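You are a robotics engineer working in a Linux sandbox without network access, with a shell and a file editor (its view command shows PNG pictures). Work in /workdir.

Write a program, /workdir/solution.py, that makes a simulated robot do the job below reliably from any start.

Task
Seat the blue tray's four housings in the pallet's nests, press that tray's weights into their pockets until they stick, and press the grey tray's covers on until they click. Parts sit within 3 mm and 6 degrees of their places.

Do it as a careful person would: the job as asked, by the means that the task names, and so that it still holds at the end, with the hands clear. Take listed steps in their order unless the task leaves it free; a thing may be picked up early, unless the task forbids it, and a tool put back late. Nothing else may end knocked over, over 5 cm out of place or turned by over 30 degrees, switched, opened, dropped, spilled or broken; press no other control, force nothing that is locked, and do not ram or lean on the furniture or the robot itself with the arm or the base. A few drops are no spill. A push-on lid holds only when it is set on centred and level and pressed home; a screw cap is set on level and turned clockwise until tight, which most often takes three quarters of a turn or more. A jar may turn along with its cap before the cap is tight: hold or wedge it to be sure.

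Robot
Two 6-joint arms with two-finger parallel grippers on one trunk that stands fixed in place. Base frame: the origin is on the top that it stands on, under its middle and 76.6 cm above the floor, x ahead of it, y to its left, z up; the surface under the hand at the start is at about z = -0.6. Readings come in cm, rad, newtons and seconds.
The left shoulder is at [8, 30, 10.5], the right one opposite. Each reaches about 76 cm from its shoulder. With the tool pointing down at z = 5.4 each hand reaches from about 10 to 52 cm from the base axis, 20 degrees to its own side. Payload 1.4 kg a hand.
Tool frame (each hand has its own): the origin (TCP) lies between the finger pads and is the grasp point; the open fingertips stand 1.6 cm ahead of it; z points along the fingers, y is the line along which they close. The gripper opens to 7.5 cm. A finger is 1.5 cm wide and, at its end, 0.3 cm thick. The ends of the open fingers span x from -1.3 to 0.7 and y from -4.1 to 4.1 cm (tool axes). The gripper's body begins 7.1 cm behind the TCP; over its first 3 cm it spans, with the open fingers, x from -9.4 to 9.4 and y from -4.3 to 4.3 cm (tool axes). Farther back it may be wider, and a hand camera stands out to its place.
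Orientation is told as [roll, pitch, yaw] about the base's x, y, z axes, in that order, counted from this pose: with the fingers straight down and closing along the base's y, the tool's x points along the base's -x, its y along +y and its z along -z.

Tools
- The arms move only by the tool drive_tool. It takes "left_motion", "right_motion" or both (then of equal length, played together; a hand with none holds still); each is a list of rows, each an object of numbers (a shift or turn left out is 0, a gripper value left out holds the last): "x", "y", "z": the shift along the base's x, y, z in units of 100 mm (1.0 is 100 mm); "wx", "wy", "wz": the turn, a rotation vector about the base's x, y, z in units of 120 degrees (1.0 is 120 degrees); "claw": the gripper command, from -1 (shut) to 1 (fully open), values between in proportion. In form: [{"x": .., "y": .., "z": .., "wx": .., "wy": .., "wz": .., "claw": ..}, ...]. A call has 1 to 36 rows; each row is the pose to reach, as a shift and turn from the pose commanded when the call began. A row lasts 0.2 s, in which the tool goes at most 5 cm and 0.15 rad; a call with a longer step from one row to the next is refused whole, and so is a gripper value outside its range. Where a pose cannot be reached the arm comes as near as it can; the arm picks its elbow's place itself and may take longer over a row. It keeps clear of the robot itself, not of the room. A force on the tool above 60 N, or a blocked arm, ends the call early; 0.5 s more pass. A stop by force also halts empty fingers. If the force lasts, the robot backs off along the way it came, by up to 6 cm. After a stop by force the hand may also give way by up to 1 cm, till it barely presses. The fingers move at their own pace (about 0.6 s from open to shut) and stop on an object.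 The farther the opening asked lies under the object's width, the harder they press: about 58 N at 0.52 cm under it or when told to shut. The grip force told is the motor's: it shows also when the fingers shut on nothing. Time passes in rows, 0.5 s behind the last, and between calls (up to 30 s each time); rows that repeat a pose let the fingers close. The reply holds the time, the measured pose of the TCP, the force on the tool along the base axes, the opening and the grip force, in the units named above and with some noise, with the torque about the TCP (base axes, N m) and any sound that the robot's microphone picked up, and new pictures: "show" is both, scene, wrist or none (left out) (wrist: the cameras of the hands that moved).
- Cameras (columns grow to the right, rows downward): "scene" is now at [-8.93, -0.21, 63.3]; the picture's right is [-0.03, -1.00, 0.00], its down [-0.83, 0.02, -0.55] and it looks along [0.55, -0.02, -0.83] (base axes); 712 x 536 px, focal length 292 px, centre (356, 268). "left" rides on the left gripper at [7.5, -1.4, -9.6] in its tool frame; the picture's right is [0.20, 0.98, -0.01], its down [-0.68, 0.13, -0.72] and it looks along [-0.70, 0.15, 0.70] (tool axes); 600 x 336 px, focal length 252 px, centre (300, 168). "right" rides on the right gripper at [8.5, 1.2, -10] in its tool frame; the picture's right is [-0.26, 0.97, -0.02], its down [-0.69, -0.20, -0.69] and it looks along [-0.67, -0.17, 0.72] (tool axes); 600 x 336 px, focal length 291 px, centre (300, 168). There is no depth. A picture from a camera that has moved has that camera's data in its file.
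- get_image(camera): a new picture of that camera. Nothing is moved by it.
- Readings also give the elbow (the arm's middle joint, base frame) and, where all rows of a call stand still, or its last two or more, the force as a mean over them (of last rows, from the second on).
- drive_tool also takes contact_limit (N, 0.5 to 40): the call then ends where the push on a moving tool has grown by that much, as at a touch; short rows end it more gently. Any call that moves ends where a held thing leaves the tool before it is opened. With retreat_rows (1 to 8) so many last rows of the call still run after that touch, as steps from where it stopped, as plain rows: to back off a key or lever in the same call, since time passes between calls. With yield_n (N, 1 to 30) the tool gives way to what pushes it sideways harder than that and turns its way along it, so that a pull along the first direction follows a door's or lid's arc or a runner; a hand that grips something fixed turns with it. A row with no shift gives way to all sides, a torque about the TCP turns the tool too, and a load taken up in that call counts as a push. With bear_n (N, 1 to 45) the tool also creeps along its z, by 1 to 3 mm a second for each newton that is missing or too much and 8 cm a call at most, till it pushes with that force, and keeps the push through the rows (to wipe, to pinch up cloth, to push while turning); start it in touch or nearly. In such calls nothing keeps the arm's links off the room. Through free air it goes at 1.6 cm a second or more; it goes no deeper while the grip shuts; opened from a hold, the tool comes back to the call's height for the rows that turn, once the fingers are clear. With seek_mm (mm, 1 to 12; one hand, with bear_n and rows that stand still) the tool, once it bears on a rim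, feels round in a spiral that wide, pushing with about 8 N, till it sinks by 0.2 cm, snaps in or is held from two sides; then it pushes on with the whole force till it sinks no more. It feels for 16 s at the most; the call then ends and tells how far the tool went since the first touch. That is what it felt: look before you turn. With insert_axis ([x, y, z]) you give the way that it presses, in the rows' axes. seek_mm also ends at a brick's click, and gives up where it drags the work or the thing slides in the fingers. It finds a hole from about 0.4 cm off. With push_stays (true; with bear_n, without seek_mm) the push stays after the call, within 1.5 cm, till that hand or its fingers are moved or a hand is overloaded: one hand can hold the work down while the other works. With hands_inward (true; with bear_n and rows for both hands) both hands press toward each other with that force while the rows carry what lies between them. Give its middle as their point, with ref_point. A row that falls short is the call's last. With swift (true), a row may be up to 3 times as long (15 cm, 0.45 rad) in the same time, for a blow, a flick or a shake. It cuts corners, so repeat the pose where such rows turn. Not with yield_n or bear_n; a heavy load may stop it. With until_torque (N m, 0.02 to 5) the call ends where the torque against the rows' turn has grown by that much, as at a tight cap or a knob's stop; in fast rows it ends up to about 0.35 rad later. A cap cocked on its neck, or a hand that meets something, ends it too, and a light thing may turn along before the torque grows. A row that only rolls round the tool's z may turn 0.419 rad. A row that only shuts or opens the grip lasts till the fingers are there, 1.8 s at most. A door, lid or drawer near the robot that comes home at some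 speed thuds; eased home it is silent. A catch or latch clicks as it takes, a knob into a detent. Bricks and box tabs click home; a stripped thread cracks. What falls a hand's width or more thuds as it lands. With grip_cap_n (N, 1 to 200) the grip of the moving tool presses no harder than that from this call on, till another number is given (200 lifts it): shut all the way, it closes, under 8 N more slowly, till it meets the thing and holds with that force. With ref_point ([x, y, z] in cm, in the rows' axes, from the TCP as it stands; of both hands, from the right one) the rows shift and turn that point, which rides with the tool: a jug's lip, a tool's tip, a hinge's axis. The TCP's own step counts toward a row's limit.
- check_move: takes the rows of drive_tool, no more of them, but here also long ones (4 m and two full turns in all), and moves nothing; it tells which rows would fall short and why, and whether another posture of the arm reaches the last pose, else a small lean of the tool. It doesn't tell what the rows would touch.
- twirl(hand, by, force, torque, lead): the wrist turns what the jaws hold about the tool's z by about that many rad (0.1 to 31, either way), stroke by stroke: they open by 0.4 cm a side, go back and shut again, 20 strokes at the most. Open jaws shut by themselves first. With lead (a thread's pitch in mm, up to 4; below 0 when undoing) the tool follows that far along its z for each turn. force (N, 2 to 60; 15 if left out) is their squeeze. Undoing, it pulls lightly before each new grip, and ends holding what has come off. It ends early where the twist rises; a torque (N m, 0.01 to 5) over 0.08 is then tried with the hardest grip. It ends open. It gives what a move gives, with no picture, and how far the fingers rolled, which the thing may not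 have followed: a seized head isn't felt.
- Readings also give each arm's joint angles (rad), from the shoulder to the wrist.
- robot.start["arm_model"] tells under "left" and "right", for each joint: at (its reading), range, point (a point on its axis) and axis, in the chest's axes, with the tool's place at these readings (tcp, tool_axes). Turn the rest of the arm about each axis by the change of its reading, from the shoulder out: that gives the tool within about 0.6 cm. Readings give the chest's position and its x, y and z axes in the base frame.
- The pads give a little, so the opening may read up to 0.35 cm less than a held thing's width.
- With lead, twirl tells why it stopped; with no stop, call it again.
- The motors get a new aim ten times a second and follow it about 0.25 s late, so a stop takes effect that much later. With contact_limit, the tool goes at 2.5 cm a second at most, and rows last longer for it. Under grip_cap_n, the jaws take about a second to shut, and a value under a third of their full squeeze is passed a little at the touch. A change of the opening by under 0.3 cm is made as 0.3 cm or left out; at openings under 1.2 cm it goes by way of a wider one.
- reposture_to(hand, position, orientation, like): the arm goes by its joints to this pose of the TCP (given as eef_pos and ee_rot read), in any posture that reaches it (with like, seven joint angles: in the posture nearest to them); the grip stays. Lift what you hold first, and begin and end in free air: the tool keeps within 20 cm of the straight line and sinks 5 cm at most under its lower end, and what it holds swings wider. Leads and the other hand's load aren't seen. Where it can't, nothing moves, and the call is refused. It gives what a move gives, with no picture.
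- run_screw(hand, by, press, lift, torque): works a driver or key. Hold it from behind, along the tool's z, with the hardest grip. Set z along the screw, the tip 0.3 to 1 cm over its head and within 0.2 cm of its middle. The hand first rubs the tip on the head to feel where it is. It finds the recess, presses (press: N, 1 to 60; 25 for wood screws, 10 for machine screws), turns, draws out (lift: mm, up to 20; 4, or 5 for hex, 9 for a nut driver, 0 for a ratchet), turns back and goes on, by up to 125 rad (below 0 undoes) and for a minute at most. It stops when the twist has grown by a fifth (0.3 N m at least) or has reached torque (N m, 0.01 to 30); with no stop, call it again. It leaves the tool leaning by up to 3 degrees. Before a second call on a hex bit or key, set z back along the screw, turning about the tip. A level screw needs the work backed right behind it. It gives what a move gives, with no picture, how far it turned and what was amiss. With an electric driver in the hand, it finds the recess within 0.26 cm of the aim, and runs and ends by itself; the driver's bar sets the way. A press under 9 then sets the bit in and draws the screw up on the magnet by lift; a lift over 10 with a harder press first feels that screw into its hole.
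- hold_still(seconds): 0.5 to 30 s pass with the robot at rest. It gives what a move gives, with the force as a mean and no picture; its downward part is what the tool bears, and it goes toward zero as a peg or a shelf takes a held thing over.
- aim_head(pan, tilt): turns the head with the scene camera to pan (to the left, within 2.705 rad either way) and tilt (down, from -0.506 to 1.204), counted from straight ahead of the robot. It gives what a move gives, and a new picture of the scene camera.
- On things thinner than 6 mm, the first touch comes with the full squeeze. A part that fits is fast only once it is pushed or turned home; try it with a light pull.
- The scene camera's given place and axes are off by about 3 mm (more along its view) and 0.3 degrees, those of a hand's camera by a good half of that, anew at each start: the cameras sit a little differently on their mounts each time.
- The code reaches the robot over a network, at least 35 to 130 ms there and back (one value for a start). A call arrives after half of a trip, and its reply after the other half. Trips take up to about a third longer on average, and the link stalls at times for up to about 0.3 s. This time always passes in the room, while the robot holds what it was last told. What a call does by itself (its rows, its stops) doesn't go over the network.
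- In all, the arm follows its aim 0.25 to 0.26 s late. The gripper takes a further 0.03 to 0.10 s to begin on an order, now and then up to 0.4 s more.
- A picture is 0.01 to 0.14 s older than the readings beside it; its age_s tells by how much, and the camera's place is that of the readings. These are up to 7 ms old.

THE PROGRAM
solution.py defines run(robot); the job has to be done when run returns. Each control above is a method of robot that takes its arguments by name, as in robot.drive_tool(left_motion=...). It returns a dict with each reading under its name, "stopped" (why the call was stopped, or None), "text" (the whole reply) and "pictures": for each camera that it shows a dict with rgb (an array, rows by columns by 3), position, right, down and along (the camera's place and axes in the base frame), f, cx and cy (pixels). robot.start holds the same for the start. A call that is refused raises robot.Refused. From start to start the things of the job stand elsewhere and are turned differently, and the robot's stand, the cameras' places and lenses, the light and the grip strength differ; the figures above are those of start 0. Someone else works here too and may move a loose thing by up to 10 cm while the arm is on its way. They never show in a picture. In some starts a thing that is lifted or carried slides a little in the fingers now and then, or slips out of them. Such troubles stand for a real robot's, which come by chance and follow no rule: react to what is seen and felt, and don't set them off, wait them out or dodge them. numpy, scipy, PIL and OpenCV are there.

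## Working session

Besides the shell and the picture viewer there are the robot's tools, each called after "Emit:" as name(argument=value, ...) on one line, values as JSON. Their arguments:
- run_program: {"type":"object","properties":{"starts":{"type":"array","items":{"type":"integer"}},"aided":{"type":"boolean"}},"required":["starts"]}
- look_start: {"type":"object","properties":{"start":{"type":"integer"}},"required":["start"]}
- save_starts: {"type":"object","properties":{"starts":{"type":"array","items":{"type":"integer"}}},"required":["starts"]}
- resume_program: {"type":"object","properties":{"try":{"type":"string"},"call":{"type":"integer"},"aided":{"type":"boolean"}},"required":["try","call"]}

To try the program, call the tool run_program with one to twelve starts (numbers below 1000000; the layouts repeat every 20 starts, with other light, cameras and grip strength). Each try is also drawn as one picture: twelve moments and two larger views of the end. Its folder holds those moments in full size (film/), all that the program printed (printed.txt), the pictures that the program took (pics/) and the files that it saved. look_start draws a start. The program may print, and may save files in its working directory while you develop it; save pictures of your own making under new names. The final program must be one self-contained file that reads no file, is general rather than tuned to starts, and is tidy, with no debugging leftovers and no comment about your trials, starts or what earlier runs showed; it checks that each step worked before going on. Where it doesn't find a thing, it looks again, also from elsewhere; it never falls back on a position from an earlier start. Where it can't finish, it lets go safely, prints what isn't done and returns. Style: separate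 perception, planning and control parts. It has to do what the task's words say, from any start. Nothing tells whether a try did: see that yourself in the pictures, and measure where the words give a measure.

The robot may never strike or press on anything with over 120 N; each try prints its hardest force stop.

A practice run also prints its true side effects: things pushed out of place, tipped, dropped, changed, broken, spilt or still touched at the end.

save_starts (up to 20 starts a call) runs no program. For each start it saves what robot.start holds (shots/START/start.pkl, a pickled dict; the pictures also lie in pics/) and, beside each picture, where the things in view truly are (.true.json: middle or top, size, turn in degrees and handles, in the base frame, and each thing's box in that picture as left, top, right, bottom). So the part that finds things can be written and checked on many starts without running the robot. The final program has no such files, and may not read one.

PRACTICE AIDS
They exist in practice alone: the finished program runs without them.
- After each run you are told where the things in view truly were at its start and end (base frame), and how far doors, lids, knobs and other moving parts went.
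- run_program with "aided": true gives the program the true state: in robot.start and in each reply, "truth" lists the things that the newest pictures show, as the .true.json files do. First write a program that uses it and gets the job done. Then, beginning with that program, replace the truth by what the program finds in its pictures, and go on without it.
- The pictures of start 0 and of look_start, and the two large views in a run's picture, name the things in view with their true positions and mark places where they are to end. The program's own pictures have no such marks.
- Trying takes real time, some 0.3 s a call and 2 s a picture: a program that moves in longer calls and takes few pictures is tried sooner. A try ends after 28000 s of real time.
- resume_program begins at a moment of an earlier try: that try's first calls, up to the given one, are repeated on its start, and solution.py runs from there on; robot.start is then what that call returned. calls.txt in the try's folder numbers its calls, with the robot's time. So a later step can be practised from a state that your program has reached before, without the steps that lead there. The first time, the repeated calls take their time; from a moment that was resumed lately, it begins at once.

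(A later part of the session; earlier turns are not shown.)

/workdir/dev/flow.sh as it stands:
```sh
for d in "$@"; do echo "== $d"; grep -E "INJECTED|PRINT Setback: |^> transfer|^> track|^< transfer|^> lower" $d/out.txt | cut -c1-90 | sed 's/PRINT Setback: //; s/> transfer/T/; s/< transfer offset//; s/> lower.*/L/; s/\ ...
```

Emit:
run_program(starts=[650017,3319,24695,24,25,27,30,65], aided=true)

```text
start 650017: the program ran to its end; ended at 531 s after 406 calls; force stops 0; side effects: none; picture: runs/038_start650017/film.png
truly, at the start (base frame, cm): nest pallet middle [32.7, 1.1, 0.4], turned -89.0 degrees; speaker housing middle [24.6, 21.3, 1.7], turned 28.0 degrees; speaker housing middle [25.0, 31.4, 1.7], turned -162.0 degrees; speaker housing middle [39.3, 21.3, 1.7], turned 116.0 degrees; speaker housing middle [37.2, 33.3, 1.7], turned -163.0 degrees; ballast weight middle [48.0, 19.2, 1.0], turned -4.0 degrees; housing cover middle [36.8, -17.7, 0.4], turned -92.0 degrees; ballast weight middle [47.5, 24.6, 1.0], turned 7.0 degrees; housing cover middle [38.3, -28.8, 0.4], turned -168.0 degrees; ballast weight middle [47.4, 29.5, 1.0], turned 13.0 degrees; housing cover middle [22.0, -16.4, 0.5], turned 177.0 degrees; ballast weight middle [48.0, 34.3, 1.0], turned -166.0 degrees; housing cover middle [23.8, -30.3, 0.4], turned -8.0 degrees; housing tray middle [34.8, 26.8, 0.1], turned 90.0 degrees; work board middle [40.5, 36.9, -0.7], turned -89.0 degrees; cover tray middle [30.8, -24.1, -0.4], turned -82.0 degrees
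truly, at the end (base frame, cm): nest pallet middle [32.7, 1.1, 0.4], turned -89.0 degrees; speaker housing middle [39.0, -3.9, 2.1], turned 2.0 degrees; speaker housing middle [26.4, 6.3, 2.1], turned -179.0 degrees; speaker housing middle [26.6, -4.3, 2.1], turned -179.0 degrees; speaker housing middle [38.8, 6.5, 2.1], turned -179.0 degrees; ballast weight middle [39.0, -3.9, 2.2], turned 1.0 degrees; housing cover middle [38.6, 6.5, 4.3], turned -178.0 degrees; housing cover middle [38.8, -3.9, 4.3], turned -179.0 degrees; housing cover middle [26.2, 6.3, 4.3], turned -179.0 degrees; ballast weight middle [38.8, 6.5, 2.2], turned -179.0 degrees; housing cover middle [26.8, -4.3, 4.3], turned 2.0 degrees; steel weight middle [26.4, -53.9, 0.7], turned -63.0 degrees; steel weight middle [26.5, -50.5, 0.4], turned 2.0 degrees; steel weight middle [26.5, -47.1, 0.7], turned 44.0 degrees; steel weight middle [27.7, -48.0, 1.1], turned 31.0 degrees; steel weight middle [30.3, -50.8, 1.1], turned -166.0 degrees
All housings are seated, with their weights stuck and their covers clicked on.
real 723 cpu 61

start 3319: the program ran to its end; ended at 617 s after 461 calls; force stops 0; side effects: none; picture: runs/038_start3319/film.png
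truly, at the start (base frame, cm): nest pallet middle [31.4, -10.0, 0.7], turned -88.0 degrees; speaker housing middle [30.2, 11.4, 2.0], turned 152.0 degrees; speaker housing middle [29.7, 22.2, 2.0], turned 42.0 degrees; speaker housing middle [41.9, 11.0, 2.0], turned 49.0 degrees; speaker housing middle [42.5, 21.9, 2.0], turned 26.0 degrees; ballast weight middle [51.4, 6.5, 1.3], turned 154.0 degrees; housing cover middle [35.3, -29.3, 0.7], turned 53.0 degrees; ballast weight middle [51.8, 12.5, 1.3], turned 170.0 degrees; housing cover middle [37.5, -41.1, 0.7], turned 25.0 degrees; ballast weight middle [52.1, 17.0, 1.3], turned -15.0 degrees; housing cover middle [23.7, -28.7, 0.7], turned 95.0 degrees; ballast weight middle [52.8, 22.0, 1.3], turned 168.0 degrees; housing cover middle [23.9, -40.0, 0.7], turned -17.0 degrees; mobile phone middle [43.3, 32.2, 0.3], turned -94.0 degrees; work board middle [45.2, 25.6, -0.4], turned -95.0 degrees; cover tray middle [29.8, -34.7, -0.1], turned -94.0 degrees
truly, at the end (base frame, cm): nest pallet middle [31.4, -10.0, 0.7], turned -88.0 degrees; speaker housing middle [37.7, -15.0, 2.4], turned -178.0 degrees; speaker housing middle [25.1, -5.0, 2.4], turned 1.0 degrees; speaker housing middle [25.3, -15.4, 2.4], turned 1.0 degrees; speaker housing middle [37.4, -4.7, 2.4], turned 0.0 degrees; housing cover middle [37.6, -4.7, 4.6], turned 3.0 degrees; ballast weight middle [37.7, -15.0, 2.5], turned -178.0 degrees; housing cover middle [37.9, -15.0, 4.6], turned 3.0 degrees; ballast weight middle [25.1, -5.0, 2.5], turned 2.0 degrees; housing cover middle [24.9, -5.0, 4.6], turned -178.0 degrees; housing cover middle [25.5, -15.4, 4.6], turned 2.0 degrees; steel weight middle [22.6, -56.5, 1.0], turned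 38.0 degrees; steel weight middle [23.7, -57.5, 1.3], turned 26.0 degrees; steel weight middle [22.3, -59.8, 0.7], turned -4.0 degrees; steel weight middle [27.5, -57.5, 1.4], turned 34.0 degrees; steel weight middle [26.9, -59.7, 2.0], turned -66.0 degrees
All housings are seated, with their weights stuck and their covers clicked on.
real 812 cpu 66

start 24695: the program ran to its end; ended at 550 s after 406 calls; force stops 0; side effects: none; picture: runs/038_start24695/film.png
truly, at the start (base frame, cm): nest pallet middle [33.9, 5.6, 0.7], turned -86.0 degrees; speaker housing middle [26.4, 27.2, 2.0], turned 5.0 degrees; speaker housing middle [23.6, 38.9, 2.0], turned -148.0 degrees; speaker housing middle [39.1, 27.7, 2.0], turned 178.0 degrees; speaker housing middle [36.8, 38.5, 2.0], turned 64.0 degrees; ballast weight middle [49.1, 27.3, 1.2], turned -178.0 degrees; housing cover middle [41.5, -12.9, 0.7], turned 34.0 degrees; ballast weight middle [48.5, 33.0, 1.2], turned 2.0 degrees; housing cover middle [42.8, -24.1, 0.7], turned -173.0 degrees; ballast weight middle [47.9, 38.0, 1.2], turned 9.0 degrees; housing cover middle [28.8, -12.7, 0.7], turned -150.0 degrees; ballast weight middle [47.0, 42.9, 1.2], turned 176.0 degrees; housing cover middle [31.0, -24.4, 0.7], turned 110.0 degrees; housing tray middle [35.8, 33.3, 0.4], turned 98.0 degrees; steel weight middle [40.2, -37.4, 1.0], turned 1.0 degrees; steel weight middle [40.0, -40.6, 0.7], turned -48.0 degrees
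truly, at the end (base frame, cm): nest pallet middle [33.9, 5.6, 0.7], turned -86.0 degrees; speaker housing middle [28.0, 0.0, 2.4], turned 4.0 degrees; speaker housing middle [27.3, 10.4, 2.4], turned -175.0 degrees; speaker housing middle [40.4, 0.9, 2.4], turned -175.0 degrees; speaker housing middle [39.7, 11.2, 2.4], turned 5.0 degrees; ballast weight middle [40.4, 0.9, 2.4], turned -175.0 degrees; housing cover middle [27.1, 10.3, 4.5], turned -175.0 degrees; housing cover middle [40.6, 0.9, 4.5], turned 3.0 degrees; housing cover middle [39.9, 11.3, 4.5], turned 4.0 degrees; housing cover middle [27.8, -0.1, 4.5], turned -177.0 degrees; steel weight middle [32.7, -47.9, 0.9], turned -58.0 degrees; steel weight middle [32.4, -44.4, 0.7], turned 7.0 degrees; steel weight middle [34.9, -52.4, 0.7], turned 20.0 degrees; steel weight middle [35.8, -54.9, 1.5], turned -39.0 degrees; steel weight middle [36.6, -52.3, 1.8], turned 91.0 degrees; steel weight middle [32.2, -41.1, 0.9], turned 49.0 degrees
truly, parts that move: kitchen scale tare button slides from 0 (shut) to 2 (open) mm: -0 at the start, -0 to -0 on the way, -0 at the end
All housings are seated, with their weights stuck and their covers clicked on.
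real 750 cpu 59

start 24: the program ran to its end; ended at 595 s after 424 calls; force stops 0; side effects: none; picture: runs/038_start24/film.png
truly, at the start (base frame, cm): nest pallet middle [30.8, -7.8, 0.4], turned -91.0 degrees; speaker housing middle [26.4, 12.7, 1.7], turned 82.0 degrees; speaker housing middle [26.7, 24.4, 1.7], turned -24.0 degrees; speaker housing middle [38.6, 13.1, 1.7], turned 99.0 degrees; speaker housing middle [38.6, 24.7, 1.7], turned -165.0 degrees; ballast weight middle [48.2, 12.0, 1.0], turned 19.0 degrees; housing cover middle [38.1, -25.3, 0.4], turned -4.0 degrees; ballast weight middle [48.9, 16.7, 1.0], turned 3.0 degrees; housing cover middle [37.0, -37.0, 0.4], turned -175.0 degrees; ballast weight middle [48.0, 21.8, 1.0], turned 3.0 degrees; housing cover middle [24.3, -26.5, 0.4], turned 176.0 degrees; ballast weight middle [48.2, 27.7, 1.0], turned -7.0 degrees; housing cover middle [23.1, -37.0, 0.4], turned 171.0 degrees; work board middle [39.7, 29.9, -0.7], turned -90.0 degrees; mobile phone middle [37.2, 36.3, 0.0], turned -89.0 degrees; housing tray middle [35.3, 19.0, 0.1], turned 92.0 degrees
truly, at the end (base frame, cm): nest pallet middle [30.8, -7.8, 0.4], turned -91.0 degrees; speaker housing middle [36.9, -13.1, 2.2], turned -1.0 degrees; speaker housing middle [24.7, -2.4, 2.2], turned 0.0 degrees; speaker housing middle [24.4, -12.8, 2.2], turned 179.0 degrees; speaker housing middle [37.0, -2.7, 2.2], turned 179.0 degrees; housing cover middle [37.2, -2.7, 4.3], turned -1.0 degrees; ballast weight middle [37.0, -2.7, 2.2], turned 1.0 degrees; housing cover middle [36.7, -13.1, 4.3], turned 180.0 degrees; housing cover middle [24.5, -2.4, 4.3], turned 178.0 degrees; ballast weight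 middle [36.9, -13.1, 2.2], turned 179.0 degrees; housing cover middle [24.2, -12.8, 4.3], turned 178.0 degrees; steel weight middle [23.9, -53.8, 0.7], turned 43.0 degrees; steel weight middle [25.1, -54.7, 1.1], turned 30.0 degrees; steel weight middle [23.8, -57.1, 0.5], turned 1.0 degrees; steel weight middle [28.5, -56.6, 1.8], turned -61.0 degrees; steel weight middle [23.7, -60.6, 0.7], turned -64.0 degrees
truly, parts that move: kitchen scale tare button slides from 0 (shut) to 2 (open) mm: -0 at the start, -0 to -0 on the way, -0 at the end
All housings are seated, with their weights stuck and their covers clicked on.
real 784 cpu 77

start 25: the program ran to its end; ended at 643 s after 504 calls; force stops 0; side effects: none; picture: runs/038_start25/film.png
truly, at the start (base frame, cm): nest pallet middle [34.6, 1.7, 1.0], turned -86.0 degrees; speaker housing middle [29.9, 22.9, 2.3], turned -4.0 degrees; speaker housing middle [31.5, 34.1, 2.3], turned 125.0 degrees; speaker housing middle [43.8, 24.1, 2.3], turned -7.0 degrees; speaker housing middle [42.4, 36.0, 2.3], turned 9.0 degrees; ballast weight middle [52.9, 20.9, 1.6], turned 23.0 degrees; housing cover middle [42.1, -17.2, 1.0], turned 34.0 degrees; ballast weight middle [53.0, 26.3, 1.6], turned -2.0 degrees; housing cover middle [41.5, -27.9, 1.0], turned -170.0 degrees; ballast weight middle [52.7, 30.7, 1.6], turned 12.0 degrees; housing cover middle [29.7, -16.4, 1.0], turned -45.0 degrees; ballast weight middle [52.7, 36.5, 1.6], turned -174.0 degrees; housing cover middle [27.7, -26.8, 1.0], turned 146.0 degrees; housing tray middle [40.0, 28.5, 0.7], turned 90.0 degrees; cover tray middle [34.2, -22.4, 0.2], turned -91.0 degrees; work board middle [44.6, 38.7, -0.1],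 turned -91.0 degrees
truly, at the end (base frame, cm): nest pallet middle [34.6, 1.7, 1.0], turned -86.0 degrees; speaker housing middle [28.7, -3.9, 2.7], turned 3.0 degrees; speaker housing middle [28.0, 6.5, 2.7], turned -177.0 degrees; speaker housing middle [41.1, -3.0, 2.7], turned 4.0 degrees; speaker housing middle [40.4, 7.3, 2.7], turned 4.0 degrees; ballast weight middle [41.1, -3.0, 2.8], turned 4.0 degrees; housing cover middle [28.2, 6.5, 4.9], turned 2.0 degrees; housing cover middle [41.3, -3.0, 4.9], turned 5.0 degrees; housing cover middle [40.2, 7.3, 4.9], turned -175.0 degrees; ballast weight middle [40.4, 7.3, 2.8], turned -175.0 degrees; housing cover middle [28.5, -3.9, 4.9], turned -177.0 degrees; steel weight middle [27.4, -51.5, 1.3], turned -65.0 degrees; steel weight middle [27.6, -48.1, 1.0], turned 0.0 degrees; steel weight middle [29.1, -56.3, 1.0], turned 13.0 degrees; steel weight middle [28.9, -45.7, 1.7], turned 30.0 degrees; steel weight middle [27.8, -44.7, 1.3], turned 42.0 degrees
truly, parts that move: kitchen scale tare button slides from 0 (shut) to 2 (open) mm: -0 at the start, -0 to -0 on the way, -0 at the end
All housings are seated, with their weights stuck and their covers clicked on.
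real 845 cpu 72

start 27: the program ran to its end; ended at 631 s after 456 calls; force stops 0; side effects: none; picture: runs/038_start27/film.png
truly, at the start (base frame, cm): nest pallet middle [34.1, 5.3, 0.9], turned -93.0 degrees; speaker housing middle [31.5, 24.8, 2.2], turned 1.0 degrees; speaker housing middle [29.9, 37.8, 2.2], turned -5.0 degrees; speaker housing middle [43.6, 24.2, 2.2], turned -51.0 degrees; speaker housing middle [44.3, 36.8, 2.2], turned -171.0 degrees; ballast weight middle [53.3, 21.2, 1.4], turned -7.0 degrees; housing cover middle [39.0, -14.8, 0.9], turned 43.0 degrees; ballast weight middle [53.2, 26.0, 1.4], turned 163.0 degrees; housing cover middle [37.6, -26.5, 0.9], turned 164.0 degrees; ballast weight middle [53.9, 31.2, 1.4], turned -167.0 degrees; housing cover middle [23.9, -10.9, 1.0], turned 109.0 degrees; ballast weight middle [54.6, 36.7, 1.4], turned 8.0 degrees; housing cover middle [24.0, -25.0, 0.9], turned 161.0 degrees; housing tray middle [40.6, 30.1, 0.6], turned 85.0 degrees; steel weight middle [31.7, -39.9, 1.2], turned -11.0 degrees; work board middle [46.6, 39.9, -0.2], turned -95.0 degrees
truly, at the end (base frame, cm): nest pallet middle [34.1, 5.3, 0.9], turned -93.0 degrees; speaker housing middle [27.7, 0.4, 2.6], turned -3.0 degrees; speaker housing middle [28.2, 10.7, 2.6], turned -2.0 degrees; speaker housing middle [40.1, -0.2, 2.6], turned -3.0 degrees; speaker housing middle [40.6, 10.2, 2.6], turned 178.0 degrees; ballast weight middle [40.1, -0.2, 2.7], turned -2.0 degrees; housing cover middle [39.9, -0.2, 4.7], turned 177.0 degrees; ballast weight middle [27.7, 0.4, 2.7], turned 177.0 degrees; housing cover middle [27.5, 0.4, 4.7], turned 178.0 degrees; housing cover middle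 [40.4, 10.2, 4.7], turned 179.0 degrees; housing cover middle [28.4, 10.7, 4.7], turned -2.0 degrees; steel weight middle [25.1, -53.8, 2.0], turned 79.0 degrees; steel weight middle [23.8, -56.2, 1.7], turned -51.0 degrees; steel weight middle [22.2, -48.7, 1.1], turned -70.0 degrees; steel weight middle [23.4, -53.6, 0.9], turned 8.0 degrees; steel weight middle [25.0, -54.1, 1.5], turned 129.0 degrees
All housings are seated, with their weights stuck and their covers clicked on.
real 815 cpu 67

start 30: the program ran to its end; ended at 625 s after 464 calls; force stops 0; side effects: none; picture: runs/038_start30/film.png
truly, at the start (base frame, cm): nest pallet middle [34.0, -8.3, 0.7], turned -96.0 degrees; speaker housing middle [31.1, 13.0, 2.0], turned -29.0 degrees; speaker housing middle [33.2, 23.5, 2.0], turned 5.0 degrees; speaker housing middle [43.3, 11.1, 2.0], turned -147.0 degrees; speaker housing middle [46.4, 22.9, 2.0], turned 53.0 degrees; ballast weight middle [53.4, 8.5, 1.2], turned 179.0 degrees; housing cover middle [37.5, -26.7, 0.7], turned -47.0 degrees; ballast weight middle [53.6, 14.2, 1.2], turned 175.0 degrees; housing cover middle [38.8, -38.0, 0.7], turned 36.0 degrees; ballast weight middle [54.9, 18.9, 1.2], turned -38.0 degrees; housing cover middle [25.5, -25.4, 0.7], turned -52.0 degrees; ballast weight middle [55.3, 24.2, 1.2], turned 5.0 degrees; housing cover middle [23.9, -36.9, 0.7], turned 125.0 degrees; mobile phone middle [45.6, 34.0, 0.3], turned -95.0 degrees; work board middle [47.3, 27.3, -0.4], turned -96.0 degrees; cover tray middle [31.1, -31.8, -0.1], turned -97.0 degrees
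truly, at the end (base frame, cm): nest pallet middle [34.0, -8.3, 0.7], turned -96.0 degrees; speaker housing middle [39.6, -14.1, 2.4], turned 173.0 degrees; speaker housing middle [28.3, -2.5, 2.4], turned -7.0 degrees; speaker housing middle [27.3, -12.9, 2.4], turned 175.0 degrees; speaker housing middle [40.6, -3.7, 2.4], turned -5.0 degrees; ballast weight middle [39.6, -14.1, 2.5], turned 173.0 degrees; housing cover middle [39.8, -14.2, 4.5], turned -8.0 degrees; housing cover middle [40.8, -3.7, 4.5], turned -5.0 degrees; housing cover middle [28.5, -2.6, 4.5], turned -6.0 degrees; ballast weight middle [28.3, -2.5, 2.5], turned -8.0 degrees; housing cover middle [27.1, -12.9, 4.5], turned 174.0 degrees; steel weight middle [22.8, -54.2, 1.0], turned 36.0 degrees; steel weight middle [23.8, -55.3, 1.3], turned 24.0 degrees; steel weight middle [22.3, -57.5, 0.7], turned -5.0 degrees; steel weight middle [27.0, -57.5, 2.0], turned -67.0 degrees; steel weight middle [27.6, -55.3, 1.4], turned 32.0 degrees
truly, parts that move: kitchen scale tare button slides from 0 (shut) to 2 (open) mm: -0 at the start, -0 to -0 on the way, -0 at the end
All housings are seated, with their weights stuck and their covers clicked on.
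real 823 cpu 70

start 65: the program ran to its end; ended at 537 s after 422 calls; force stops 0; side effects: none; picture: runs/038_start65/film.png
truly, at the start (base frame, cm): nest pallet middle [34.6, 1.7, 1.0], turned -86.0 degrees; speaker housing middle [29.9, 22.9, 2.3], turned -4.0 degrees; speaker housing middle [31.5, 34.1, 2.3], turned 125.0 degrees; speaker housing middle [43.8, 24.1, 2.3], turned -7.0 degrees; speaker housing middle [42.4, 36.0, 2.3], turned 9.0 degrees; ballast weight middle [52.9, 20.9, 1.6], turned 23.0 degrees; housing cover middle [42.1, -17.2, 1.0], turned 34.0 degrees; ballast weight middle [53.0, 26.3, 1.6], turned -2.0 degrees; housing cover middle [41.5, -27.9, 1.0], turned -170.0 degrees; ballast weight middle [52.7, 30.7, 1.6], turned 12.0 degrees; housing cover middle [29.7, -16.4, 1.0], turned -45.0 degrees; ballast weight middle [52.7, 36.5, 1.6], turned -174.0 degrees; housing cover middle [27.7, -26.8, 1.0], turned 146.0 degrees; housing tray middle [40.0, 28.5, 0.7], turned 90.0 degrees; cover tray middle [34.2, -22.4, 0.2], turned -91.0 degrees; work board middle [44.6, 38.7, -0.1], turned -91.0 degrees
truly, at the end (base frame, cm): nest pallet middle [34.6, 1.7, 1.0], turned -86.0 degrees; speaker housing middle [28.7, -3.9, 2.7], turned 3.0 degrees; speaker housing middle [28.1, 6.5, 2.7], turned -176.0 degrees; speaker housing middle [41.1, -3.0, 2.7], turned 3.0 degrees; speaker housing middle [40.3, 7.3, 2.7], turned 4.0 degrees; housing cover middle [28.3, 6.5, 4.9], turned 5.0 degrees; ballast weight middle [41.1, -3.0, 2.8], turned 1.0 degrees; housing cover middle [41.3, -3.0, 4.9], turned 3.0 degrees; housing cover middle [40.1, 7.3, 4.9], turned -176.0 degrees; ballast weight middle [40.3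, 7.3, 2.8], turned -174.0 degrees; housing cover middle [28.5, -3.9, 4.9], turned -177.0 degrees; steel weight middle [27.4, -51.5, 1.3], turned -65.0 degrees; steel weight middle [27.6, -48.1, 1.0], turned 0.0 degrees; steel weight middle [29.1, -56.3, 1.0], turned 13.0 degrees; steel weight middle [28.9, -45.7, 1.7], turned 30.0 degrees; steel weight middle [27.8, -44.7, 1.3], turned 42.0 degrees
All housings are seated, with their weights stuck and their covers clicked on.
real 758 cpu 64
```

```bash
cd /workdir; python3 dev/wst.py 38 38; sh dev/flow.sh runs/037_start25 | cut -c1-190; ls runs/037_start25
```

```text
51
low: side gap tilt turn | Ftouch Frel | unload xy z | release xy z | after: side up tilt turn
5 [ 0.05  0.13  0.1   0.04  1.   -1.5   0.    0.    0.02 -0.08  0.03 -0.02  0.13  0.06]
25 [ 0.11  0.18  0.29  0.15  3.5  -1.    0.07  0.08  0.04 -0.02  0.04  0.04  0.34  0.18]
50 [0.15 0.46 0.55 0.23 7.   0.   0.17 0.28 0.05 0.01 0.09 0.09 0.58 0.34]
75 [0.33 0.64 0.85 0.31 8.   0.   0.34 0.4  0.12 0.05 0.33 0.17 0.96 0.69]
95 [ 0.5   0.83  1.32  0.55 10.5   1.    0.56  0.55  0.23  0.15  0.59  0.23  5.07  1.62]
100 [ 0.6   0.88  1.39  0.78 12.    6.    0.59  0.6   0.34  0.2   0.63  0.29  6.21  1.94]
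bad 18
038_start24 129 [ 0.33  0.77  1.35  0.06  8.   -2.    0.34  0.51  0.18  0.19  0.27  0.22  2.17  0.  ]
038_start24695 151 [0.39 0.7  1.13 0.21 9.   0.   0.39 0.52 0.15 0.09 0.41 0.06 6.21 0.11]
038_start25 114 [ 0.38  0.63  0.84  0.16  9.   -1.    0.4   0.31  0.09  0.08  0.42  0.21  0.22  0.07]
038_start25 175 [ 0.5   0.78  0.93  0.11 10.    0.    0.47  0.54  0.09  0.01  0.57  0.21  0.19  0.18]
038_start25 337 [ 0.5   0.71  0.86  0.35 11.    0.    0.58  0.51  0.1   0.09  0.57  0.23  0.45  0.4 ]
038_start27 128 [ 0.51  0.64  1.2   0.23  9.   -1.    0.55  0.4   0.05 -0.01  0.63  0.29  0.14  0.22]
038_start27 186 [0.33 0.75 1.07 0.22 7.   0.   0.24 0.44 0.02 0.04 0.39 0.23 3.5  0.1 ]
038_start27 254 [0.3  0.41 0.69 0.13 8.   0.   0.33 0.16 0.23 0.16 0.31 0.14 2.26 0.35]
038_start30 171 [ 0.6   0.81  1.23  0.34 12.   -1.    0.57  0.49  0.07  0.05  0.62  0.2   0.33  0.62]
038_start30 239 [0.48 0.61 1.32 0.2  7.   0.   0.46 0.42 0.03 0.01 0.54 0.23 1.26 0.69]
038_start3319 120 [ 0.3   0.64  0.63  0.29  8.   -1.    0.31  0.38  0.04  0.01  0.38  0.19  0.63  0.14]
038_start3319 182 [0.46 0.84 1.39 0.5  7.   0.   0.43 0.47 0.04 0.05 0.61 0.22 0.35 0.66]
038_start3319 259 [ 0.45  0.88  1.32  0.24  8.    0.    0.41  0.56  0.1  -0.06  0.46  0.19  0.43  0.11]
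038_start65 114 [0.35 0.71 0.59 0.39 8.   0.   0.35 0.4  0.09 0.   0.35 0.19 5.07 0.8 ]
038_start65 175 [ 0.38  0.47  0.55  0.28  6.    0.    0.59  0.28  0.07 -0.07  0.31  0.16  5.07  0.3 ]
038_start65 266 [0.36 0.57 0.58 0.3  9.   0.   0.38 0.4  0.07 0.05 0.34 0.16 5.56 0.08]
038_start650017 125 [ 0.3   0.68  0.78  0.15  8.    0.    0.26  0.44  0.17 -0.08  0.32 -0.03  3.96  0.47]
038_start650017 231 [ 0.07  0.35  0.19  0.11  3.    1.    0.2   0.13  0.16 -0.07  0.22  0.27  4.55  0.13]
== runs/037_start25

T left H3 [2 | L |  [0.03 0.01 0.12 0.45] [0.03 0.   0.01]
T left H2 [4 | L |  [0.05 0.01 0.19 0.77] [ 0.01 -0.05  0.01]
T left H4 [2 | L |  [0.03 0.01 0.11 0.51] [0.   0.03 0.01]
T left H5 [4 | L |  [0.05 0.01 0.06 1.55] [ 0.04 -0.03  0.01]
T left W7 [2 | L |  ok
T left W8 [2 | L |  [0.08 0.1  2.84 5.87] [0.07 0.03 0.1 ]
T left W8 [2 | L |  ok
T left W9 [4 | L |  [0.33 0.2  4.49 0.18] [ 0.32 -0.09  0.2 ]
T right W9 [ | L |  ok
T left W6 [4 | L |  ok
T right C11  | L |  [0.17 0.55 7.04 0.62] [-0.06 -0.16  0.55]
T left C11 [ | L | L | L | L | L | L | L | L | L |  [ 0.1  -0.02  0.14  0.14] [ 0.08 -0.07 -0.02]
T right C11  | L | L | L | L | L | L | L | L | L |  [ 0.06 -0.04  0.09  0.07] [ 0.    0.06 -0.04]
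T right C11  | L | L | L | L | L | L | L | L | the seat for a cover isn't where it was.
T right C11  | a cover slipped out of the fingers. | > track_down [ 37.28 -11.24  -0.5 ]
T right C11  | the seat for a cover isn't where it was. | > track_down [28.6  -4.14 -0.49]
T right H3 [ | L |  [ 0.05 -0.    0.24  0.3 ] [-0.05  0.02 -0.  ]
T right C11  | a cover slipped out of the fingers. | > track_down [ 41.62 -17.98  -0.52] | > track_down [41.29 -3.44 -0.52] | > track_down [40.61  7.16 -0.52]
T right H2 [ | L |  [0.03 0.01 0.12 0.24] [ 0.01 -0.02  0.01]
T left H5 [4 | L |  [0.04 0.01 0.1  0.53] [ 0.02 -0.03  0.01]
T right C10  | L | L | L | L | L | L | L | L | L | a cover isn't where it was let go. | > track_down [26.82  4.58 -0.53] | > track_down [27.53  6.01 -0.52]
T left C10 [ | L |  ok
T right C12  | L |  ok
T right C13  | L |  ok | > track_down [27.53  6.01 -0.52]
log.pkl
out.txt
ov
pics
printed.txt
solution.py
```

```bash
cd /workdir; f() { awk -v p="$2" '$0 ~ p{c++} c>=1{print; n++} n>'$3'{exit}' runs/$1/out.txt | sed -E 's/ +/ /g; s/ t[0-9]+ / /; s/\[ /[/g; s/ \]/]/g' | cut -c1-260; }; f 037_start25 "^> lower right C11" 66
```

```text
> lower right C11 [27.93 6.15 4.59] [0. 0. 0.]
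 #315 g.lower.travel r6 [28.33 5.81 7.79] e [-0.07 -0.24 -0.09] F [-1 -1 1] o 2.18
 #316 lower.settle.steer r2 [28.33 5.9 7.68] e [-0.04 -0.13 -0.16] F [-2 -4 -1] o 2.18
 #317 lower.settle.steer r2 [28.34 6.03 7.8] e [-0.03 0. -0.04] F [0 0 2] o 2.18
 #318 LOOK C11:94/1.00/3 H3:42/1.00/0
 H4 err [-0.07 -0.35 -0.16] yaw 0.7 tilt 0.1/0 W8 err [-0.07 -0.36 -0.21] yaw 0.1 tilt 0.1/0 C11 err [-0.12 -0.3 -0.27] yaw -0.5 tilt 1.2/2 inhand [-0.03 -0.04 0.02 0.11 0.24 -0.19]
 #319 g.lower.steer r2 [28.34 6.06 7.76] e [-0.02 -0.04 0.06] F [1 1 0] o 2.18
 #320 g.lower.steer r2 [28.32 6.05 7.58] e [-0.03 -0.04 0.06] F [0 0 1] o 2.18
 #321 g.lower.steer r2 [28.32 6.11 7.44] e [-0.03 0.02 0.09] F [0 0 2] o 2.18
 #322 g.lower.steer r2 [28.34 6.15 7.16] e [-0.01 0.06 -0.02] F [0 0 2] o 2.18
 #323 g.lower.steer r2 [28.34 6.02 6.99] e [-0.01 -0.08 -0.02] F [1 2 4] o 2.18
 #324 g.lower.steer r2 [28.31 6.04 6.94] e [-0.04 -0.06 0.1] F [0 3 8] o 2.18
< lower offset [0.04 0.04 1.07 1.13] [-0.03 -0.03 0.04]
 #325 hard.press_home.push r5 [28.22 5.65 5.96] e [-0.09 -0.39 -0.98] F [-1 0 28] o 2.18
 #326 hard.press_home.push r3 [28.17 5.58 5.76] e [-0.14 -0.46 -1.18] F [0 6 43] o 2.18 heard: snap
 #327 hard.press_home.push r4 [28.35 5.91 6.84] e [0.04 -0.13 -0.1] F [-2 -4 1] o 2.18
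> let_go right C11 [27.93 6.15 4.59]
 #328 withdraw.release.grip r3 [28.52 6.3 6.94] e [0.21 0.26 0.] F [1 2 2] o 3.16
 #329 withdraw.rise.steer r3 [28.52 6.25 7.77] e [-0.02 -0.03 -0.67] F [0 0 -3] o 3.16
 #330 LOOK C11:95/0.45/1 H3:43/1.00/0 C11~:97/1.00/6
 H4 err [0.12 0.04 -0.87] yaw 1.7 tilt 0.1/7 W8 err [0.12 0.03 -0.92] yaw 1.1 tilt 0.1/7 C11 err [-0.08 -0.44 -0.32] yaw 0.1 tilt 7.0/7
< let_go offset [0.17 0.55 7.04 0.62] [-0.06 -0.16 0.55]
> confirm_snap right C11 [27.93 6.14 4.58]
< confirm_snap offset [0.17 0.55 7.04 0.62] [-0.06 -0.16 0.55]
< transfer offset [0.17 0.55 7.04 0.62] [-0.06 -0.16 0.55]
 #331 use.park.travel r36 [31.12 -45.09 14.] e [11.99 6.4 -0.68] F [1 -3 2] o 3.16
 #332 use.park.travel r12 [19. -51.53 14.36] e [-0.13 -0.04 -0.32] F [2 -3 1] o 3.16
> transfer left C11 [27.93 6.14 4.58]
 #333 g.pick.travel l18 [28.11 7.01 11.52] e [-0.02 0.4 0.09] F [-3 2 -1] o 3.2
 #334 LOOK C11:117/0.58/9 P0:101/0.83/1 H3:79/1.00/1 C10:112/0.96/0 C12:128/0.90/0 W7:60/1.00/0 H5:53/0.94/1 W9:60/1.00/0 H2:57/1.00/0 W6:29/1.00/0 C11~:117/0.85/5
 H4 err [-0.17 -0.45 -0.17] yaw 1.8 tilt 0.1/0 W8 err [-0.17 -0.46 -0.22] yaw 1.1 tilt 0.1/0 C11 err [-0.06 -0.38 -0.26] yaw -0.9 tilt 0.5/0
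 #335 pick.settle.steer l5 [28.23 6.37 8.23] e [-0.06 -0.09 0.14] F [0 2 1] o 3.2
 #336 LOOK C11:101/0.86/1 P0:101/0.85/1 H3:73/1.00/1 C10:109/0.96/0 W7:54/1.00/0 W9:60/0.97/0 H5:47/0.94/1 C12:44/0.89/0 W6:21/1.00/0
 H4 err [-0.16 -0.46 -0.17] yaw 1.8 tilt 0.1/0 W8 err [-0.16 -0.47 -0.22] yaw 1.1 tilt 0.1/0 C11 err [-0.06 -0.4 -0.29] yaw -0.6 tilt 0.1/0
 #337 close_on.settle.steer l3 [28.11 6.41 6.66] e [-0.06 0. -0.02] F [1 0 2] o 3.2
 #338 pick.close_on.grip l3 [28.1 6.41 6.65] e [-0.07 0. -0.03] F [2 -2 6] o 2.15
 #339 pick.rise.steer l3 [28.19 6.4 7.9] e [0.09 -0.04 -0.25] F [0 0 -3] o 2.15
 #340 LOOK C11:95/0.89/0 P0:85/0.85/1 H3:79/0.99/1 C10:109/0.96/0 W7:60/1.00/0 H5:55/0.95/1 W9:41/0.98/0 W6:28/1.00/0
 H4 err [-0.16 -0.35 -1.37] yaw 1.7 tilt 0.1/0 W8 err [-0.16 -0.36 -1.42] yaw 1.1 tilt 0.1/0 C11 err [-0.04 -0.4 -0.3] yaw -0.7 tilt 0.2/0 inhand [0.06 -0.04 0.02 -0.22 -0.02 -0.12]
> place left C11 [27.94 6.14 4.58]
 #341 place.bring.travel l5 [25.07 1.54 10.11] e [0.04 0.23 -0.23] F [-2 3 -1] o 2.15
 #342 LOOK C11:96/0.86/0 H5:120/0.88/1 H4:75/0.20/2 C10:106/0.90/0 C12:128/0.94/0 P0:53/0.85/2 W6:60/1.00/1 H3:38/0.16/0 W8:35/0.23/1 C11:96/0.86/0 H5:120/0.88/1 H4:75/0.23/9 C10:107/0.89/0 C12:128/0.95/0 P0:52/0.83/2 W6:60/1.00/1 H3:38/0.42/1 W8:34/0.21/1
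 H4 err [2.94 4.64 -3.57] yaw 1.8 tilt 0.1/1 W8 err [2.94 4.63 -3.52] yaw 1.1 tilt 0.1/1 C11 err [-0.07 -0.34 -0.22] yaw 0.2 tilt 0.7/1 inhand [0.03 -0.04 0.03 -0.23 -0.03 -0.14]
> lower left C11 [27.94 6.14 4.58] [0. 0. 0.]
 #343 g.lower.travel l5 [28.04 6.62 7.43] e [0.01 0.19 -0.17] F [2 -1 -1] o 2.15
 #344 lower.settle.steer l2 [28.07 6.56 7.47] e [0.04 0.14 -0.16] F [-1 1 -2] o 2.15
 #345 lower.settle.steer l2 [28.02 6.45 7.52] e [-0.01 0.03 -0.11] F [0 0 -2] o 2.15
 #346 LOOK C11:96/0.89/0 P0:87/0.82/1 H3:79/1.00/1 C10:107/0.95/1 W7:60/1.00/1 H5:50/0.94/0 W9:38/1.00/0 W6:24/1.00/0
 H4 err [-0.06 -0.46 -0.97] yaw 0.8 tilt 0.1/1 W8 err [-0.05 -0.47 -1.02] yaw 0.1 tilt 0.1/1 C11 err [-0.09 -0.35 -0.25] yaw 0.1 tilt 0.7/1 inhand [0.02 -0.03 0.03 -0.28 -0.01 -0.26]
 #347 lower.settle.steer l2 [28.11 6.32 7.64] e [0.09 -0.02 -0.01] F [-1 2 -2] o 2.15
 #348 lower.settle.steer l2 [28.09 6.3 7.64] e [0.07 -0.05 -0.01] F [0 0 -1] o 2.15
 #349 lower.settle.steer l2 [28.02 6.23 7.64] e [0. -0.12 -0.01] F [2 -3 0] o 2.15
 #350 lower.settle.steer l2 [28. 6.28 7.61] e [-0.03 -0.08 -0.04] F [3 -3 0] o 2.15
 #351 lower.settle.steer l2 [28.05 6.35 7.58] e [0.03 -0.01 -0.07] F [2 -3 0] o 2.15
 #352 LOOK C11:95/0.89/0 P0:86/0.84/1 H3:77/1.00/1 C10:109/0.96/1 W7:60/1.00/1 H5:53/0.91/0 W9:39/1.00/0 W6:27/1.00/0
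 H4 err [-0.05 -0.26 -1.07] yaw 0.7 tilt 0.1/1 W8 err [-0.05 -0.27 -1.12] yaw 0.1 tilt 0.1/1 C11 err [-0.1 -0.33 -0.3] yaw -0.3 tilt 0.7/1 inhand [0.03 -0.04 0.03 -0.31 -0.01 -0.3]
 #353 g.lower.steer l2 [28.06 6.44 7.53] e [-0.01 0.03 0.04] F [3 -3 -1] o 2.15
 #354 g.lower.steer l2 [28.08 6.44 7.43] e [0.02 0.04 0.11] F [3 -3 -1] o 2.15
 #355 g.lower.steer l2 [28.01 6.47 7.11] e [-0.04 0.08 -0.04] F [3 -3 -1] o 2.15
 #356 g.lower.steer l2 [27.98 6.38 7.02] e [-0.07 -0.01 0.04] F [2 -2 0] o 2.15
 #357 g.lower.steer l2 [28.02 6.38 6.87] e [-0.02 -0. 0.07] F [1 0 0] o 2.15
 #358 g.lower.steer l2 [28.07 6.42 6.71] e [0.03 0.04 0.08] F [3 -2 4] o 2.15
< lower offset [0.07 0.01 0.83 0.16] [0.05 0.05 0.01]
 #359 hard.press_home.push l3 [27.91 6.54 6.21] e [-0.16 0.12 -0.5] F [3 -2 29] o 2.15
 #360 hard.press_home.push l3 [27.86 6.58 5.9] e [-0.21 0.16 -0.81] F [5 -3 38] o 2.15
 #361 hard.press_home.push l3 [27.88 6.59 5.83] e [-0.19 0.17 -0.88] F [2 -1 43] o 2.15
 #362 hard.press_home.push l3 [27.85 6.59 5.79] e [-0.22 0.17 -0.92] F [6 -5 51] o 2.15
```

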